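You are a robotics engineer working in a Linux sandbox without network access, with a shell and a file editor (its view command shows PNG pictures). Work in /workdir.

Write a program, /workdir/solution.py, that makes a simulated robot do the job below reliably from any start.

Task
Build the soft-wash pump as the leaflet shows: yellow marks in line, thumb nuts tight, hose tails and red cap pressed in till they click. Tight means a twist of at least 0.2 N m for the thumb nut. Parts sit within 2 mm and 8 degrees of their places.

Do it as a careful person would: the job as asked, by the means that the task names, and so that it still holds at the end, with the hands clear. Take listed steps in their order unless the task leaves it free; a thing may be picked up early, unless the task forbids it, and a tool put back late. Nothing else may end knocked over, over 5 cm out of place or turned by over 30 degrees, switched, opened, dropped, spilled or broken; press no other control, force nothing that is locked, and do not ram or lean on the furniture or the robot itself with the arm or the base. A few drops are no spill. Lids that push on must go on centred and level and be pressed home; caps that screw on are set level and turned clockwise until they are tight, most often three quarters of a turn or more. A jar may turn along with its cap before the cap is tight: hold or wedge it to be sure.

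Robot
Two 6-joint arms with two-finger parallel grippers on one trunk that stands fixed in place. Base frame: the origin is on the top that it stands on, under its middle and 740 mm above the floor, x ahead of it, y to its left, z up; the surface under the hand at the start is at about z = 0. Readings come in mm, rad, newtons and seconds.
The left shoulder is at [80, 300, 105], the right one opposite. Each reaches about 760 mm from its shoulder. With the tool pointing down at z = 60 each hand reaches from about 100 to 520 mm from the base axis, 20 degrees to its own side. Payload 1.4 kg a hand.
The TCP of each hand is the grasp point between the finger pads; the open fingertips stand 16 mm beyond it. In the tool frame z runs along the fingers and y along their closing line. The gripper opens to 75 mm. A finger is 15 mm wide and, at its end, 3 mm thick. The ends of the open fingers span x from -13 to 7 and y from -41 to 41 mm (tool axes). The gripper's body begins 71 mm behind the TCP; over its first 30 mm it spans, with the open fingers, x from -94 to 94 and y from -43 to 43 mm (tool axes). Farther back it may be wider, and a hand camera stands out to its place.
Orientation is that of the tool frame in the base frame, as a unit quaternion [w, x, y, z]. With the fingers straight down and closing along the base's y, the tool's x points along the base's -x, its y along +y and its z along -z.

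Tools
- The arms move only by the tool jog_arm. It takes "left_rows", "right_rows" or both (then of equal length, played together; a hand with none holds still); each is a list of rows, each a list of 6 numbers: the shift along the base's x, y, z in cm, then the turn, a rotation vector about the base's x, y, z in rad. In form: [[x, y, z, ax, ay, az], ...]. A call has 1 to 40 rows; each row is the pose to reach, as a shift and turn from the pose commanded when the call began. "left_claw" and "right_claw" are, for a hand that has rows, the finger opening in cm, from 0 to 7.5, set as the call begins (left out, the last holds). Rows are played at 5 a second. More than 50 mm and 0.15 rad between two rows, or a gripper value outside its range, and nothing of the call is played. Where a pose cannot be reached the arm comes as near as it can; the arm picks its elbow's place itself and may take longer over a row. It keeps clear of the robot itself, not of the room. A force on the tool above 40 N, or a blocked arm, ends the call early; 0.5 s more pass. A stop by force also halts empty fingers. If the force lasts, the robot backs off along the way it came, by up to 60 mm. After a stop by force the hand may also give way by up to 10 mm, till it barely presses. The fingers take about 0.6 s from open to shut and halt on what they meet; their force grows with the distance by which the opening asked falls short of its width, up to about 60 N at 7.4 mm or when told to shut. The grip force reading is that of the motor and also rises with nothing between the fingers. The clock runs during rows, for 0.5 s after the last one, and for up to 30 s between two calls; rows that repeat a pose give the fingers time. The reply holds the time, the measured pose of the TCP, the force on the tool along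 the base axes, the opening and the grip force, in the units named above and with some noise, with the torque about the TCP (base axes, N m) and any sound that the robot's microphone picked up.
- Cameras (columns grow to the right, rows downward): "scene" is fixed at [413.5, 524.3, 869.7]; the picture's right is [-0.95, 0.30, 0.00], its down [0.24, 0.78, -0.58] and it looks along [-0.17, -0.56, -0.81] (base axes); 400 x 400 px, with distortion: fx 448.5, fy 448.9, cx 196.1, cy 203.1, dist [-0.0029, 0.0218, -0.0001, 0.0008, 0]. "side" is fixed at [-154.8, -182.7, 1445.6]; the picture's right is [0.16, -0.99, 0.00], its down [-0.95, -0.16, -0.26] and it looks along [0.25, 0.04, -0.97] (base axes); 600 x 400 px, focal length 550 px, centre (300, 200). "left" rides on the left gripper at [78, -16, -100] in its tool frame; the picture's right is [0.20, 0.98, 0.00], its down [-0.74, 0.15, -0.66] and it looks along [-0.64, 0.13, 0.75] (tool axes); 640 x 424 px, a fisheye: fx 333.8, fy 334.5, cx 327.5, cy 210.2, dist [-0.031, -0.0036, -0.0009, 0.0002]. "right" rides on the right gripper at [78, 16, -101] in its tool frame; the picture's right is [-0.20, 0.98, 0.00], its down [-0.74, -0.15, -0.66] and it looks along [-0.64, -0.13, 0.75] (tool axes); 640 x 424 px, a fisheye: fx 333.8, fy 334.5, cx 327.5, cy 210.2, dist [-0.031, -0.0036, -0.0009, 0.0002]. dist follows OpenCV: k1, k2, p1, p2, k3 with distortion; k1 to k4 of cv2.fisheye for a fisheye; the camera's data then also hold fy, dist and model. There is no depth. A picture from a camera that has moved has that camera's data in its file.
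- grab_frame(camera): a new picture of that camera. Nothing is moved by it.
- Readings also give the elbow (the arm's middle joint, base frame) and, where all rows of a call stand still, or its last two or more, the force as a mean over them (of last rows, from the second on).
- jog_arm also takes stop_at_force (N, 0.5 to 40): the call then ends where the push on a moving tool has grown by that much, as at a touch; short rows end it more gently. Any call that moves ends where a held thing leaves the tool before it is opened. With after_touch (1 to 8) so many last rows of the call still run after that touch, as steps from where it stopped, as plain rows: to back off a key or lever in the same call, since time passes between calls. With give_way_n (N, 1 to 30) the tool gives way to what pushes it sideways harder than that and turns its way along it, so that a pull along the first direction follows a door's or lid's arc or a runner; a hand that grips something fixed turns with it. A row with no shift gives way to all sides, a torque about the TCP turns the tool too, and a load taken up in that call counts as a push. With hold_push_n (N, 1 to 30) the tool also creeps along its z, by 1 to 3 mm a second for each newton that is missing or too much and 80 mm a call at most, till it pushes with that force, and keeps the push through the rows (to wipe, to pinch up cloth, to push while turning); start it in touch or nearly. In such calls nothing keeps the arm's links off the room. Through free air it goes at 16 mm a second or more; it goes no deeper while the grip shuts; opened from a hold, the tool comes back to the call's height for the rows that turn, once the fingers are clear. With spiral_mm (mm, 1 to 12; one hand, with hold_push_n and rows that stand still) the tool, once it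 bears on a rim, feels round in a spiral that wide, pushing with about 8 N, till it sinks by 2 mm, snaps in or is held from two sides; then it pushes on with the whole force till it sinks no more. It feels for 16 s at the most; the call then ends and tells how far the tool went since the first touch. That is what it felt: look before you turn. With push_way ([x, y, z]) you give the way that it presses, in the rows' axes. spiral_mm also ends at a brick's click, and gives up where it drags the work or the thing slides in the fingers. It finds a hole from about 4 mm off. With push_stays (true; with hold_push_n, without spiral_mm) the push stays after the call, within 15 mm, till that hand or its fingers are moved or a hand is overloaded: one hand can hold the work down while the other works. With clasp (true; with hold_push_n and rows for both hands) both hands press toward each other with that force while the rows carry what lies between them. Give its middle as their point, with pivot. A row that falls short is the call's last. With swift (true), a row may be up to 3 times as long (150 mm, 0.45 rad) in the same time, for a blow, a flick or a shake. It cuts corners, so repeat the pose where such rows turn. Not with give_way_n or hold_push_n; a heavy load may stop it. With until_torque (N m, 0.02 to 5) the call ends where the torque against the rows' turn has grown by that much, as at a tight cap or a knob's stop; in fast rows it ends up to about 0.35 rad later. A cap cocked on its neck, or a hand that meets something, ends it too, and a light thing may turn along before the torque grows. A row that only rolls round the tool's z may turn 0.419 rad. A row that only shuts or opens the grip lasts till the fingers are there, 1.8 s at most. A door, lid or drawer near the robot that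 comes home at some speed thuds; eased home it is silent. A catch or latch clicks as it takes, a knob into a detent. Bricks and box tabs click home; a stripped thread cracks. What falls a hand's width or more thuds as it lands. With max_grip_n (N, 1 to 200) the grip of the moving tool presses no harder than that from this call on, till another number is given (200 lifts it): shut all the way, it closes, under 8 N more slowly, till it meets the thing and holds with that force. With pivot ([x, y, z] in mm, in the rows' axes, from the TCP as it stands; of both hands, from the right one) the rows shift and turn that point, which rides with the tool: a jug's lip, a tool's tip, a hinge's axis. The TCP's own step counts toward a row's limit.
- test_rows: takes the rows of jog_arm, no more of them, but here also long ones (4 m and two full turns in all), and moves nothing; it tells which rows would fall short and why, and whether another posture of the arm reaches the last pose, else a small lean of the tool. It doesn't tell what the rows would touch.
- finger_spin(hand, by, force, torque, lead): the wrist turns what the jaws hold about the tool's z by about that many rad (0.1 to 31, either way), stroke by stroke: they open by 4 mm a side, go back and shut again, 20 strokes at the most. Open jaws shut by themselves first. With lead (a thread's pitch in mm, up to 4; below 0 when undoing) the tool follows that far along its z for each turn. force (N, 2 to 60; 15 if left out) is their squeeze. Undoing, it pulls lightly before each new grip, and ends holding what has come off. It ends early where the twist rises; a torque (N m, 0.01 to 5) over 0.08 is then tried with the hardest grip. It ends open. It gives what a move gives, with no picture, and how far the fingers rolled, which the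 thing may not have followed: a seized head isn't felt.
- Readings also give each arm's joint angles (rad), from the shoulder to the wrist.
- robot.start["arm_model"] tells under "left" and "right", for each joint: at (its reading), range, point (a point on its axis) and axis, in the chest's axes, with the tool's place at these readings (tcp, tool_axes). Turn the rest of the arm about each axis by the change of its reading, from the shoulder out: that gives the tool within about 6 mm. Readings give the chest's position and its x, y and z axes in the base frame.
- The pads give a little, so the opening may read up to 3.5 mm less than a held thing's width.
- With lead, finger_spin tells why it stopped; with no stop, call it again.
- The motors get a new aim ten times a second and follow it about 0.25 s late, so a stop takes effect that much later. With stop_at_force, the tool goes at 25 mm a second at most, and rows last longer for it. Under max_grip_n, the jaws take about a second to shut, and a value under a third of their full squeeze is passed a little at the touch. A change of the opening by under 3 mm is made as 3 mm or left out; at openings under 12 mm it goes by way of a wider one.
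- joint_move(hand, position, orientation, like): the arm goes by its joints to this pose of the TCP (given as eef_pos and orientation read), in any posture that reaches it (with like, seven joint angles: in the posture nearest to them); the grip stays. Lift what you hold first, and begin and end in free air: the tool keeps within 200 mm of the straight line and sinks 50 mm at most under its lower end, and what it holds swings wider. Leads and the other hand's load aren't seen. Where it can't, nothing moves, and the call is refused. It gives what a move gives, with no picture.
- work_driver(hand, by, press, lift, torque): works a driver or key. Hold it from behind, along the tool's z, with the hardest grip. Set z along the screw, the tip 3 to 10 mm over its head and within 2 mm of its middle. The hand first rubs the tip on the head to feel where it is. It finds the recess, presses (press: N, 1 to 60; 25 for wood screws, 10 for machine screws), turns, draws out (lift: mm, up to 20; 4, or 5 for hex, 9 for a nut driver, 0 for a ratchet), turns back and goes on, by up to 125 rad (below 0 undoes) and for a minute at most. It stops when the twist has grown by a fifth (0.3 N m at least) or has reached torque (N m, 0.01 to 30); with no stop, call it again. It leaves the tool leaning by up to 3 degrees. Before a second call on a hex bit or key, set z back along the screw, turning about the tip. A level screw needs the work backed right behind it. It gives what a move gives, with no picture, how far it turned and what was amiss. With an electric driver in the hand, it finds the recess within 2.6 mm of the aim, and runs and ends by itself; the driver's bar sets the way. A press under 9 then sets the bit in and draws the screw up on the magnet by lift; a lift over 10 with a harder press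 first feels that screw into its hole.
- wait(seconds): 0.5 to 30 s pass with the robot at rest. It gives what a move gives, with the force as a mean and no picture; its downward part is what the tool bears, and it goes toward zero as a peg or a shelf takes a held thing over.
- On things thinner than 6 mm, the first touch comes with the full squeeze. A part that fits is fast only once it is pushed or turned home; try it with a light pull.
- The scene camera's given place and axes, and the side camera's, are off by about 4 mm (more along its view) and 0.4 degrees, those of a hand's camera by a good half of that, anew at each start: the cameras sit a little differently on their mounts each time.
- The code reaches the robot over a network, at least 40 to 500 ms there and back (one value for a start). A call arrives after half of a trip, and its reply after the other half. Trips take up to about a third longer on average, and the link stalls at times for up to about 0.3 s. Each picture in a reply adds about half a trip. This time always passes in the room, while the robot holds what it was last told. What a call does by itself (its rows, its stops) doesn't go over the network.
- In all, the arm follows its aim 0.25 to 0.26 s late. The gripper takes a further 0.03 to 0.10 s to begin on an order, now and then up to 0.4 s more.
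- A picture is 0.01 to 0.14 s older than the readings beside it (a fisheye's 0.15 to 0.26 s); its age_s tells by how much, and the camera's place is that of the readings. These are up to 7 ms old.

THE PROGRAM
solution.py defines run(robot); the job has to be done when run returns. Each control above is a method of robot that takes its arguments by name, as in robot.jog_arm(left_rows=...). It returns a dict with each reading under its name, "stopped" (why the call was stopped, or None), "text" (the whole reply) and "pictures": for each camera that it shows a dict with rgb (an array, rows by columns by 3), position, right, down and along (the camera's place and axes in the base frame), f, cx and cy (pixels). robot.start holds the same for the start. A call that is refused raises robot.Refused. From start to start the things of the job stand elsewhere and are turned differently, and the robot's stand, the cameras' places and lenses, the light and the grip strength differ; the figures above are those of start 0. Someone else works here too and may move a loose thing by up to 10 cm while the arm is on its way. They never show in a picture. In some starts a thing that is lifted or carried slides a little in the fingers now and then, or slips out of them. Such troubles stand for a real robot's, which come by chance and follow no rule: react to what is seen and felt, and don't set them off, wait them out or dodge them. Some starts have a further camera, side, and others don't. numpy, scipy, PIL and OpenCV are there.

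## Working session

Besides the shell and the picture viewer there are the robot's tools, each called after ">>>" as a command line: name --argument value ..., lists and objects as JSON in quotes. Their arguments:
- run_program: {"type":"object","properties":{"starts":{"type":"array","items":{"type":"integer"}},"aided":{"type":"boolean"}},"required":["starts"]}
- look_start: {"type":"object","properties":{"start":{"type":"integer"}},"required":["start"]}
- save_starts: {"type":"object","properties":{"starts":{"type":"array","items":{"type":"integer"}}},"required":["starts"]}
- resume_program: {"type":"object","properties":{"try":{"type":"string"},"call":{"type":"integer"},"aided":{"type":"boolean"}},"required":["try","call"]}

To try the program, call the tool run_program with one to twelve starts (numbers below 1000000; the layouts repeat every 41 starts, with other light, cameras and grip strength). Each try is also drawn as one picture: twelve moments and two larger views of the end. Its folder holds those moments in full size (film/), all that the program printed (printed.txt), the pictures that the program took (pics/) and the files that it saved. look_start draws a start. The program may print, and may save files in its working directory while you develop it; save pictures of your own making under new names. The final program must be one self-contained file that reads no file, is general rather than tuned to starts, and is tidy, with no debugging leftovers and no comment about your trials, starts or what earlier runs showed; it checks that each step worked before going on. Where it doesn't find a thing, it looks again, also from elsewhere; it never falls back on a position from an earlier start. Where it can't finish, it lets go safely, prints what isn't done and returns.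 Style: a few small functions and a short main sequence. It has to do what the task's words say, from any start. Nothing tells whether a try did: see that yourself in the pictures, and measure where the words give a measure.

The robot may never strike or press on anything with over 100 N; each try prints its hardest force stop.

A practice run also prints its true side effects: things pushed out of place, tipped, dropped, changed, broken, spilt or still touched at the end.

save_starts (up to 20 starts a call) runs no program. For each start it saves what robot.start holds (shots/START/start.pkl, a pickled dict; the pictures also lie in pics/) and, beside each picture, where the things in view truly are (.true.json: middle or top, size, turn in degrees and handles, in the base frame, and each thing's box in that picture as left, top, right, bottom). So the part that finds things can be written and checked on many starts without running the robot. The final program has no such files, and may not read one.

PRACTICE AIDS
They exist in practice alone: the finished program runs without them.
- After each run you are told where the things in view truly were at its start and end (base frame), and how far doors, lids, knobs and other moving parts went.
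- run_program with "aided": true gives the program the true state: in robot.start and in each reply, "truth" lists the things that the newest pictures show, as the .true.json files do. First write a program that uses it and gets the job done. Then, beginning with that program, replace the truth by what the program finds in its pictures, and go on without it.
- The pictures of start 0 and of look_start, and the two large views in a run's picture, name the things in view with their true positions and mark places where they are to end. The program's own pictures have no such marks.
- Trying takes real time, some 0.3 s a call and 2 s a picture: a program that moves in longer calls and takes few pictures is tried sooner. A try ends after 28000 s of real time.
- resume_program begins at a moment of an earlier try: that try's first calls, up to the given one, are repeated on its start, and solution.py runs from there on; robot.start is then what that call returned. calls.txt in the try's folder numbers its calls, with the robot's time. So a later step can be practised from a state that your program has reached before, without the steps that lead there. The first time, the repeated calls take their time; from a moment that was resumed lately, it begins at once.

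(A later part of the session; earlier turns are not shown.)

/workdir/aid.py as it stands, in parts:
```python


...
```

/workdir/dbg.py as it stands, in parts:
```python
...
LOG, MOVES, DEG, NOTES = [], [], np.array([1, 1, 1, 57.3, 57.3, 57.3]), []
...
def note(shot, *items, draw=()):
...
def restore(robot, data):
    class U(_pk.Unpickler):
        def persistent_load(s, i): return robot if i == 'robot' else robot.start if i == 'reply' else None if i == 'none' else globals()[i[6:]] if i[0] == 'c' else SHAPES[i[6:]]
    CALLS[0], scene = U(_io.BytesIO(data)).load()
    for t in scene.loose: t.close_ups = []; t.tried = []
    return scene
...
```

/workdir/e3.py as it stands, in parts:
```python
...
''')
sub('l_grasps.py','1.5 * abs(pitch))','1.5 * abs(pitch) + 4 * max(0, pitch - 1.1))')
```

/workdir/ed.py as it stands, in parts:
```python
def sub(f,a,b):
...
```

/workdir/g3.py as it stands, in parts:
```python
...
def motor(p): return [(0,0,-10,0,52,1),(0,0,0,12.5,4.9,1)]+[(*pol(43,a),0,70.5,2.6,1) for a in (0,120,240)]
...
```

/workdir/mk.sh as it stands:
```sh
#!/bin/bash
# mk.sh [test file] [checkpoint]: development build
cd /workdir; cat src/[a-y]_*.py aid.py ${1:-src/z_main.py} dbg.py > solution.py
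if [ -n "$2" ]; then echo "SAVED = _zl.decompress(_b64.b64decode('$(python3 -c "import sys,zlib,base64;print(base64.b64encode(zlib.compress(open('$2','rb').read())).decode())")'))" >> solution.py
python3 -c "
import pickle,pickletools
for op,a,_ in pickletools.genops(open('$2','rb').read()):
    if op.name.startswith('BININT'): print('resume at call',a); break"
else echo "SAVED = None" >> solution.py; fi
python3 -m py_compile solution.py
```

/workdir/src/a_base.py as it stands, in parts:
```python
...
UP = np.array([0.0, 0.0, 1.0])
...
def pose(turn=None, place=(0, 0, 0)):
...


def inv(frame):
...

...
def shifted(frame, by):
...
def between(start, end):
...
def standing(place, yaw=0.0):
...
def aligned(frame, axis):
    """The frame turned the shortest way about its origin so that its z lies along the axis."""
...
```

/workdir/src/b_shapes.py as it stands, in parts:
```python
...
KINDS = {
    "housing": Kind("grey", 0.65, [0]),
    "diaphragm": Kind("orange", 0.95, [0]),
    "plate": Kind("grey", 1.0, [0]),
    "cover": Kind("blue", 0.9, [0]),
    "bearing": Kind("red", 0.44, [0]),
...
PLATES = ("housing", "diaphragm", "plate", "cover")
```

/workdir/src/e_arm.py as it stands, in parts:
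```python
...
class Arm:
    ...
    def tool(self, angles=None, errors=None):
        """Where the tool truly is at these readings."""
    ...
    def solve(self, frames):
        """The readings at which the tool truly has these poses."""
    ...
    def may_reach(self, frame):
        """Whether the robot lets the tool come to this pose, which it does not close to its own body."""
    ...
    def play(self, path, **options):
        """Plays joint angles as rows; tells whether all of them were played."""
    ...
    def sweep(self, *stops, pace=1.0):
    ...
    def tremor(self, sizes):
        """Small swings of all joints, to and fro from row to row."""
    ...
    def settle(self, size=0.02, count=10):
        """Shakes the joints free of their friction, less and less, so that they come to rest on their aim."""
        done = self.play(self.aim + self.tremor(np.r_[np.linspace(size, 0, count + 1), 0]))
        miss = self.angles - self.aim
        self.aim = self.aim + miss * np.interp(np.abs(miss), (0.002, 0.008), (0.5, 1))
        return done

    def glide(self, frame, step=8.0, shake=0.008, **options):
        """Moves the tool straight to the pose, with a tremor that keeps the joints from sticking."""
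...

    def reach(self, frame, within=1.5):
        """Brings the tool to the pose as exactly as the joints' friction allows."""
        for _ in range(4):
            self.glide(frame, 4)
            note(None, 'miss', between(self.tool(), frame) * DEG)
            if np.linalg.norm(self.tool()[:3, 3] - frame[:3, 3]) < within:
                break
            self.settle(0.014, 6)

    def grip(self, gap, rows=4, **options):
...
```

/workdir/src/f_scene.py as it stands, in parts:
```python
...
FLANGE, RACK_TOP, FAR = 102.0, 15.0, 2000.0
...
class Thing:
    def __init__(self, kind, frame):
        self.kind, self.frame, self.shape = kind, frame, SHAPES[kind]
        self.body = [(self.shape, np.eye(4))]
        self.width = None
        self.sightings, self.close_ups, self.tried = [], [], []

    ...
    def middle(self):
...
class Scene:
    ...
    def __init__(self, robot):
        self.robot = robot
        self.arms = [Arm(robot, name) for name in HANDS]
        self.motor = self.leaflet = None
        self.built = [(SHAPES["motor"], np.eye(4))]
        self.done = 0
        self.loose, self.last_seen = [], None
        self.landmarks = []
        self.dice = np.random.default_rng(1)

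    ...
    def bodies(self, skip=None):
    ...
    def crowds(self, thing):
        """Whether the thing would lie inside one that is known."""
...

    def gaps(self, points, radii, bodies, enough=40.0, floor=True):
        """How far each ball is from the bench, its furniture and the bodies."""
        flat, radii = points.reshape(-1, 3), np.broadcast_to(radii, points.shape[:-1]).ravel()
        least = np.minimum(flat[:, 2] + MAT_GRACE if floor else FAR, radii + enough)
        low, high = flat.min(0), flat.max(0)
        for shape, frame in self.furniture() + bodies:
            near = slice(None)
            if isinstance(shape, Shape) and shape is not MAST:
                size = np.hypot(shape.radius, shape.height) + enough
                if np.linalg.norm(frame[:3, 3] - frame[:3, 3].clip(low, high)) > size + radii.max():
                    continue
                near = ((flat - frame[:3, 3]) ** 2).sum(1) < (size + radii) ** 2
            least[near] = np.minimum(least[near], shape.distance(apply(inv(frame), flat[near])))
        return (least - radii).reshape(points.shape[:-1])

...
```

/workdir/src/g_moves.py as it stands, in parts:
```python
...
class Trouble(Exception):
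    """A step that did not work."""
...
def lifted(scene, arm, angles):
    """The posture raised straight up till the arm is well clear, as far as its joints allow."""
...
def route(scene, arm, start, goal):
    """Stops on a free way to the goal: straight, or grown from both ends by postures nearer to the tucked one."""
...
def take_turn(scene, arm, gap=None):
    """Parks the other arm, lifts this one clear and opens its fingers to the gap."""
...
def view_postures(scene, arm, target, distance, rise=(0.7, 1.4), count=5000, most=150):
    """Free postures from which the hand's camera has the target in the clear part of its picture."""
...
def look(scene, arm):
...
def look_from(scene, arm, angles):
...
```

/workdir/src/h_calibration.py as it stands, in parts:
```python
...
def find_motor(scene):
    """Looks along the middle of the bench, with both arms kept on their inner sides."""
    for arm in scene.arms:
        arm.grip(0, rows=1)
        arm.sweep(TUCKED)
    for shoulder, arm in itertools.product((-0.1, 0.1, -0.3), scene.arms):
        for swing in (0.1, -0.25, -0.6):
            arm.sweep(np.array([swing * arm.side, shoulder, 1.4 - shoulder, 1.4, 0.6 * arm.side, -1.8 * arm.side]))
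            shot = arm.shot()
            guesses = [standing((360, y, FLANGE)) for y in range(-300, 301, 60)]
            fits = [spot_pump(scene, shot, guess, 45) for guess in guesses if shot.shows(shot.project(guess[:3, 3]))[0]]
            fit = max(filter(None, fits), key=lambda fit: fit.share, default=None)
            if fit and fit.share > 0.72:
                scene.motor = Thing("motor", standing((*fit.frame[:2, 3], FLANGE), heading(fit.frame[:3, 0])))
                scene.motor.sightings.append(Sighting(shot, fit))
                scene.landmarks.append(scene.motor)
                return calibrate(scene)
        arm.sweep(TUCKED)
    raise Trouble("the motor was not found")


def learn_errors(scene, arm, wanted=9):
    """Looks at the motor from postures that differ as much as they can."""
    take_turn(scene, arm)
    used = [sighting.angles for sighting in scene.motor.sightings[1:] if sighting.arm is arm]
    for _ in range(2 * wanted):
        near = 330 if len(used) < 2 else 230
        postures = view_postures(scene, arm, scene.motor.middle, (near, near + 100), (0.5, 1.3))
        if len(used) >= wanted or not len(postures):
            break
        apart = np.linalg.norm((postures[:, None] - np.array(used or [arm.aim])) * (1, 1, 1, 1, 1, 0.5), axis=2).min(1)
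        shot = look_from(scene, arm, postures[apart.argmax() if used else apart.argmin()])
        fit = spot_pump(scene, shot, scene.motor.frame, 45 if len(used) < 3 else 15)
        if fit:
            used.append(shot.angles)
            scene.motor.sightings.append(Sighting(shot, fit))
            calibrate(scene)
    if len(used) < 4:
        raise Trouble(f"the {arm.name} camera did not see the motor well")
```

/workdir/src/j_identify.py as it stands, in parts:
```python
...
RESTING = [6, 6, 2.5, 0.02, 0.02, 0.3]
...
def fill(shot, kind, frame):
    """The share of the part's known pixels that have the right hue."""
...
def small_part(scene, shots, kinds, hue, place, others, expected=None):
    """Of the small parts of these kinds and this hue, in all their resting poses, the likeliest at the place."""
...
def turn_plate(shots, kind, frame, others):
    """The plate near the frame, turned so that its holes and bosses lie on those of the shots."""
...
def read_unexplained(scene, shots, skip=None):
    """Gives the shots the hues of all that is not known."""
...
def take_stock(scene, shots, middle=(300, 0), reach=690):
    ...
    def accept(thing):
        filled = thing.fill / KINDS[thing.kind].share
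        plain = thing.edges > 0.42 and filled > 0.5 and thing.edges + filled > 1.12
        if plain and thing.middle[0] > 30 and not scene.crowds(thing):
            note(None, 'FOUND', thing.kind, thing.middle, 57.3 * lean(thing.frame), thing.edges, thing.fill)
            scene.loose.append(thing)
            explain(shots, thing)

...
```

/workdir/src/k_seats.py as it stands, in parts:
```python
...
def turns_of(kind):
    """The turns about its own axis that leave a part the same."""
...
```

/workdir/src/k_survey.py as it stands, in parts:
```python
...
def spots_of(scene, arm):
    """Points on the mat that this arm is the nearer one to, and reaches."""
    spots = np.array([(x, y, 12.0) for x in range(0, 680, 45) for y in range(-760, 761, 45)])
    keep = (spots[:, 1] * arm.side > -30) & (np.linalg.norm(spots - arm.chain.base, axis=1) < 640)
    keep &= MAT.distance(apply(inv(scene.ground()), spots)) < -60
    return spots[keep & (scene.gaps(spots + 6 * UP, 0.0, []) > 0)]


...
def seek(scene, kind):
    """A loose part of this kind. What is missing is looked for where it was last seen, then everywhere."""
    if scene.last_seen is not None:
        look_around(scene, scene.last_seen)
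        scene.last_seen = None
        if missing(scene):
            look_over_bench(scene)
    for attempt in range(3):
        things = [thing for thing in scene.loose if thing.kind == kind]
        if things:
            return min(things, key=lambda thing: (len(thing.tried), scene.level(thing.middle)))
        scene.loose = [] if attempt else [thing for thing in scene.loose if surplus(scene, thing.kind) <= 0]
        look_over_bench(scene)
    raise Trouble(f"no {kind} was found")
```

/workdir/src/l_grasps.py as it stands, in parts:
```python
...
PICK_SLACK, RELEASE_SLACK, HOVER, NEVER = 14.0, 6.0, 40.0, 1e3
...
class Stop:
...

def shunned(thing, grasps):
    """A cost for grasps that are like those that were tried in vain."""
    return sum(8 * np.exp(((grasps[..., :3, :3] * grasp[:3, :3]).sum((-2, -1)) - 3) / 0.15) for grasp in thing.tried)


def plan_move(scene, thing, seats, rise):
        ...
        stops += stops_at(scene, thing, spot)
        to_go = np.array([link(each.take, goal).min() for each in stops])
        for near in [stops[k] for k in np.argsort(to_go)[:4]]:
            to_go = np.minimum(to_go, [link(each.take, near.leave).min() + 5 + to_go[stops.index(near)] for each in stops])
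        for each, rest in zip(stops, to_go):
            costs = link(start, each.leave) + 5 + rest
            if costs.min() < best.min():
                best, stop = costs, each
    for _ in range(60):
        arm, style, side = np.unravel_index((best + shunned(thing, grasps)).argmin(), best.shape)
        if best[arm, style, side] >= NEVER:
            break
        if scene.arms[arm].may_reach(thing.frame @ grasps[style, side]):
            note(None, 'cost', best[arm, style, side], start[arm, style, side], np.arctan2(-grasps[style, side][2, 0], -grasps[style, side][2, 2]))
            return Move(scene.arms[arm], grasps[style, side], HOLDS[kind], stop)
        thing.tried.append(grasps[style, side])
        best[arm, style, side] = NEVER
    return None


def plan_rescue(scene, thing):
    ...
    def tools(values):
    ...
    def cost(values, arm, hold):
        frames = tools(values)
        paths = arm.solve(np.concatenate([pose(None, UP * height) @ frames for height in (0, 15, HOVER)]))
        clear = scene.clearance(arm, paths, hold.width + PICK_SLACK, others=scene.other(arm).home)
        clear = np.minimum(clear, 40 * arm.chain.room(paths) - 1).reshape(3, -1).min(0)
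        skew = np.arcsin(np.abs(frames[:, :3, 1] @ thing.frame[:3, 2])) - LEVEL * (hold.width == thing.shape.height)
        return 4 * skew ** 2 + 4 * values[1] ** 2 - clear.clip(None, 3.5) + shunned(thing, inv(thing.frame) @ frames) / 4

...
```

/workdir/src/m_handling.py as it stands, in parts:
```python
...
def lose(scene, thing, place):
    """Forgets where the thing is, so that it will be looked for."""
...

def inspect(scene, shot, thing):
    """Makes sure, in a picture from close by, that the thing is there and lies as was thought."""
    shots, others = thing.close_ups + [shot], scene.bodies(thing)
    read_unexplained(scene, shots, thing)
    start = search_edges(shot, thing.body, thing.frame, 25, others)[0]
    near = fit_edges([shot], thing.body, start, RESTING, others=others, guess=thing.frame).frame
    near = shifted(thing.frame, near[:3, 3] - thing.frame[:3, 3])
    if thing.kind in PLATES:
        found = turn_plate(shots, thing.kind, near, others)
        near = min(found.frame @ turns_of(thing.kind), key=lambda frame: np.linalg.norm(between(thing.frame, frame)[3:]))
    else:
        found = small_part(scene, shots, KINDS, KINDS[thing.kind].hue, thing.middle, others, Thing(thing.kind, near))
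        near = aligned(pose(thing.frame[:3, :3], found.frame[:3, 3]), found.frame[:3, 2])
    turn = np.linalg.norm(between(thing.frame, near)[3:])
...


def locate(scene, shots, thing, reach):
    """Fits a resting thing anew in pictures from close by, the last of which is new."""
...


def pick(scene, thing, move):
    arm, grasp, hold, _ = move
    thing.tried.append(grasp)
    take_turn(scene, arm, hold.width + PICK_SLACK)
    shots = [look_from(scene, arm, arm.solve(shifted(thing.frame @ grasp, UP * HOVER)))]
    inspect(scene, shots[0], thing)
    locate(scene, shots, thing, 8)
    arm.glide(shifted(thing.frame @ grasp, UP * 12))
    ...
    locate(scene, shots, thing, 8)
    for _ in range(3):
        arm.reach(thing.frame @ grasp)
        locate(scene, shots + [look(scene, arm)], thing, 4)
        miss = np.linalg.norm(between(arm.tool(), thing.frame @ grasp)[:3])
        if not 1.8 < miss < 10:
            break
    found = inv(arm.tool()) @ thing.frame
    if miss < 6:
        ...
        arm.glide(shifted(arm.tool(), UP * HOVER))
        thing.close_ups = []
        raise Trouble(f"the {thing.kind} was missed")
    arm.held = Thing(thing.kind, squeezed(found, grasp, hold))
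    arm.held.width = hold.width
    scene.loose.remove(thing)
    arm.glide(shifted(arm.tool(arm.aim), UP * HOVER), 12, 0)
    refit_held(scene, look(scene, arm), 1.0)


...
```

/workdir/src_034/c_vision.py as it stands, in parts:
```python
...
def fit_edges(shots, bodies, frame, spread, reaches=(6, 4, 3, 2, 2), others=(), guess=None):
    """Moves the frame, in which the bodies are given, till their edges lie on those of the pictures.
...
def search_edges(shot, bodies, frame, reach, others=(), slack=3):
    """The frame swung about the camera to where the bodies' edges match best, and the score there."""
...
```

```bash
cd /workdir && cat ed.py && cp -r src /tmp/src_039 && cat > e1.py <<'E'
from ed import *
sub('e_arm','''        """Shakes the joints free of their friction, less and less, so that they come to rest on their aim."""
        done = self.play(self.aim + self.tremor(np.r_[np.linspace(size, 0, count + 1), 0]))
        miss = self.angles - self.aim
        self.aim = self.aim + miss * np.interp(np.abs(miss), (0.002, 0.008), (0.5, 1))
        return done
''','''        """Shakes the joints free of their friction, less and less, and takes where they come to rest for their aim.

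        Tells whether that could be done, which it can't while the hand bears on something.
        """
        self.play(self.aim + self.tremor(np.r_[np.linspace(size, 0, count + 1), 0]))
        miss, free = self.angles - self.aim, self.force[2] < 3.5
        self.aim = self.aim + free * miss * np.interp(np.abs(miss), (0.002, 0.008), (0.5, 1))
        return free
''')
sub('e_arm','''    def reach(self, frame, within=1.5):
        """Brings the tool to the pose as exactly as the joints' friction allows."""
        for _ in range(4):
            self.glide(frame, 4)
            note(None, 'miss', between(self.tool(), frame) * DEG)
            if np.linalg.norm(self.tool()[:3, 3] - frame[:3, 3]) < within:
                break
            self.settle(0.014, 6)
''','''    def away_from(self, frame):
        return np.linalg.norm(self.tool()[:3, 3] - frame[:3, 3])

    def reach(self, frame):
        """Brings the tool to the pose as exactly as the joints' friction allows; tells whether nothing was in its way."""
        for attempt in range(5):
            if (attempt and not self.settle(0.014, 6)) or not self.glide(frame, 4):
                return False
            note(None, 'miss', between(self.tool(), frame) * DEG, self.force)
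            if self.away_from(frame) < 1.5 + 0.2 * attempt:
                break
        return True
''')
sub('g_moves','''    for _ in range(3):
        stops = route(''','''    for _ in range(3):
        if arm.away_from(arm.tool(arm.aim)) > 12:
            arm.sweep(lifted(scene, arm, arm.aim))
            arm.settle()
        stops = route(''')
sub('h_calibration','''[standing((360, y, FLANGE)) for y in range(-300, 301, 60)]''','''[standing((x, y, FLANGE)) for x in (300, 360, 420) for y in range(-300, 301, 60)]''')
sub('h_calibration','''    for _ in range(2 * wanted):
        near = 330 if len(used) < 2 else 230
        postures = view_postures(scene, arm, scene.motor.middle, (near, near + 100), (0.5, 1.3))
        if len(used) >= wanted or not len(postures):
            break
''','''    for attempt in range(2 * wanted):
        if len(used) >= wanted:
            break
        near = max(230, 330 - 15 * attempt) if len(used) < 2 else 230
        postures = view_postures(scene, arm, scene.motor.middle, (near, near + 100), (0.5, 1.3))
        if not len(postures):
            continue
''')
sub('k_survey','range(0, 680, 45)','range(-45, 680, 45)')
sub('j_identify','if plain and thing.middle[0] > 30 and not scene.crowds(thing):','if plain and not scene.crowds(thing):')
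# vain grasps, kept in the room's axes
sub('f_scene','''        self.sightings, self.close_ups, self.tried = [], [], []''','''        self.sightings = []''')
sub('f_scene','''        self.loose, self.last_seen = [], None
''','''        self.loose, self.last_seen, self.vain = [], None, []
''')
sub('f_scene','''    def gaps(self, points''','''    def failures(self, thing):
        """The tool poses at which a part that lay about here was not got."""
        return [tool for tool in self.vain if np.linalg.norm(tool[:3, 3] - thing.middle) < thing.shape.radius + 25]

    def gaps(self, points''')
sub('k_survey','(len(thing.tried), scene.level','(len(scene.failures(thing)), scene.level')
sub('l_grasps','''def shunned(thing, grasps):
    """A cost for grasps that are like those that were tried in vain."""
    return sum(8 * np.exp(((grasps[..., :3, :3] * grasp[:3, :3]).sum((-2, -1)) - 3) / 0.15) for grasp in thing.tried)
''','''def shunned(scene, thing, tools):
    """A cost for tool poses that are like those that were tried in vain."""
    return sum(8 * np.exp(((tools[..., :3, :3] * vain[:3, :3]).sum((-2, -1)) - 3) / 0.15) for vain in scene.failures(thing))
''')
sub('l_grasps','''    for _ in range(60):
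        arm, style, side = np.unravel_index((best + shunned(thing, grasps)).argmin(), best.shape)
        if best[arm, style, side] >= NEVER:
            break
        if scene.arms[arm].may_reach(thing.frame @ grasps[style, side]):''','''    tools = thing.frame @ grasps
    for _ in range(60):
        arm, style, side = np.unravel_index((best + shunned(scene, thing, tools)).argmin(), best.shape)
        if best[arm, style, side] >= NEVER:
            break
        if scene.arms[arm].may_reach(tools[style, side]):''')
sub('l_grasps','thing.tried.append(grasps[style, side])','scene.vain.append(tools[style, side])')
sub('l_grasps','shunned(thing, inv(thing.frame) @ frames) / 4','shunned(scene, thing, frames) / 4')
s=open('src/m_handling.py').read()
a,b=s.index('def inspect('),s.index('def locate(')
s=s[:a]+'''def inspect(scene, shots, thing):
    """The part that pictures from close by show at the thing's place, or None if the last one shows none."""
    shot, others = shots[-1], scene.bodies(thing)
    read_unexplained(scene, shots, thing)
    start = search_edges(shot, thing.body, thing.frame, 25, others)[0]
    near = fit_edges([shot], thing.body, start, RESTING, others=others, guess=thing.frame).frame
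    near = shifted(thing.frame, near[:3, 3] - thing.frame[:3, 3])
    if thing.kind in PLATES:
        found = turn_plate(shots, thing.kind, near, others)
        found.frame = min(found.frame @ turns_of(thing.kind), key=lambda frame: np.linalg.norm(between(near, frame)[3:]))
    else:
        found = small_part(scene, shots, KINDS, KINDS[thing.kind].hue, thing.middle, others, Thing(thing.kind, near))
        found.frame = aligned(pose(thing.frame[:3, :3], found.frame[:3, 3]), found.frame[:3, 2])
    note(shot, 'INSPECT', thing.kind, found.kind, found.middle - thing.middle, 57.3 * np.linalg.norm(between(thing.frame, found.frame)[3:]), found.edges, found.fill, draw=[(found.body, found.frame, others)])
    plain = found.edges > 0.35 and fill(shot, found.kind, found.frame) > 0.45 * KINDS[found.kind].share
    return found if plain else None


def alike(thing, found):
    return (found is not None and found.kind == thing.kind and np.linalg.norm(found.middle - thing.middle) < 18
            and np.linalg.norm(between(thing.frame, found.frame)[3:]) < 0.22)


def approach(scene, arm, thing, grasp):
    """Brings the hand over the thing and makes sure that it lies as was thought, in doubt also from above.

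    Gives the picture from over the thing.
    """
    shot = look_from(scene, arm, arm.solve(shifted(thing.frame @ grasp, UP * HOVER)))
    found = inspect(scene, [shot], thing)
    postures = [] if alike(thing, found) else view_postures(scene, arm, thing.middle, (160, 240), (0.85, 1.45), 15000)
    if len(postures):
        nearest = postures[np.linalg.norm(postures - arm.aim, axis=1).argmin()]
        found = inspect(scene, [shot, look_from(scene, arm, nearest)], thing)
    if found is None:
        raise lose(scene, thing, thing.middle)
    if not alike(thing, found):
        scene.loose[scene.loose.index(thing)] = found
        scene.vain.pop()
        raise Trouble(f"the {thing.kind} lies otherwise than was thought")
    thing.frame = found.frame
    return look_from(scene, arm, arm.solve(shifted(thing.frame @ grasp, UP * HOVER))) if len(postures) else shot


'''+s[b:]
open('src/m_handling.py','w').write(s)
sub('m_handling','''    thing.tried.append(grasp)
    take_turn(scene, arm, hold.width + PICK_SLACK)
    shots = [look_from(scene, arm, arm.solve(shifted(thing.frame @ grasp, UP * HOVER)))]
    inspect(scene, shots[0], thing)
''','''    scene.vain.append(thing.frame @ grasp)
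    take_turn(scene, arm, hold.width + PICK_SLACK)
    shots = [approach(scene, arm, thing, grasp)]
''')
sub('m_handling','''        arm.reach(thing.frame @ grasp)
        locate(scene, shots + [look(scene, arm)], thing, 4)
        miss = np.linalg.norm(between(arm.tool(), thing.frame @ grasp)[:3])
        if not 1.8 < miss < 10:
            break
''','''        free = arm.reach(thing.frame @ grasp)
        locate(scene, shots + [look(scene, arm)], thing, 4)
        miss = arm.away_from(thing.frame @ grasp)
        if not (free and 1.8 < miss < 10):
            break
''')
sub('m_handling','''        thing.close_ups = []
''','')
sub('m_handling','''    scene.loose.remove(thing)
''','''    scene.loose.remove(thing)
    scene.vain.pop()
''')
E
python3 e1.py; sed -i 's/    for t in scene.loose: t.close_ups = \[\]; t.tried = \[\]/    scene.vain = []/' dbg.py; sed -i 's/    return U(open(path,.rb.)).load()\[1\]/    sc=U(open(path,"rb")).load()[1]; sc.vain=[]; return sc/' dev.py; grep -n "def note" dev.py st.py; grep -n "tried\|close_ups" src/*.py dbg.py; tail -5 dev.py
```

```text
def sub(f,a,b):
    f='/workdir/src/'+f+('' if f.endswith('.py') else '.py') if '/' not in f and f[1]=='_' else f
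    s=open(f).read(); assert a in s,(f,a); open(f,'w').write(s.replace(a,b,1))
def cut(f,a,b,new):
    """replaces from the start of a up to (not including) b; b=None: to the end"""
    f='/workdir/src/'+f+('' if f.endswith('.py') else '.py') if '/' not in f and f[1]=='_' else f
    s=open(f).read(); i=s.index(a); j=len(s) if b is None else s.index(b,i+1); open(f,'w').write(s[:i]+new+s[j:])
dev.py:41:def note(*a,**k): pass
src/l_grasps.py:101:    """A cost for tool poses that are like those that were tried in vain."""
    class U(pickle.Unpickler):
        def persistent_load(s,i): return robot if i=='robot' else st if i=='reply' else None if i=='none' else globals()[i[6:]] if i[0]=='c' else SHAPES[i[6:]]
    sc=U(open(path,"rb")).load()[1]; sc.vain=[]; return sc
def note(*a,**k): pass
DEG=np.array([1,1,1,57.3,57.3,57.3])
```

```bash
cd /workdir && (python3 st.py "03[89]_start2[2-36]" 0 2 > /tmp/s0.txt 2>&1 & python3 st.py "03[89]_start2[2-36]" 1 2 > /tmp/s1.txt 2>&1; wait); cat /tmp/s0.txt /tmp/s1.txt | cut -c1-250
```

```text
221 19s {} []
224 20s {'inlet': -1} []
226 17s {} []
228 18s {'piston': 1} []
230 19s {} []
233 18s {} []
235 17s {} []
237 18s {} [('nut', array([  12., -126.,   13.]), 90, np.float64(0.68), np.float64(0.87))]
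239 18s {} []
223 18s {} []
225 21s {} []
227 18s {} []
229 19s {'piston': 1} [('piston', array([  -4., -403.,    9.]), 90, np.float64(0.44), np.float64(0.79))]
232 19s {} []
234 16s {} []
236 20s {} []
238 18s {'tail': 1} [('tail', array([-33., 291.,   8.]), 98, np.float64(0.53), np.float64(0.64))]
265 18s {'inlet': -1} []
```

```bash
cd /workdir && python3 - <<'E'
from ed import *
sub('j_identify','''        if plain and not scene.crowds(thing):''','''        behind_arm = thing.middle[0] < 30 and abs(thing.middle[1]) > 190
        if plain and not behind_arm and not scene.crowds(thing):''')
E
./mk.sh
```

```text
(no output)
```

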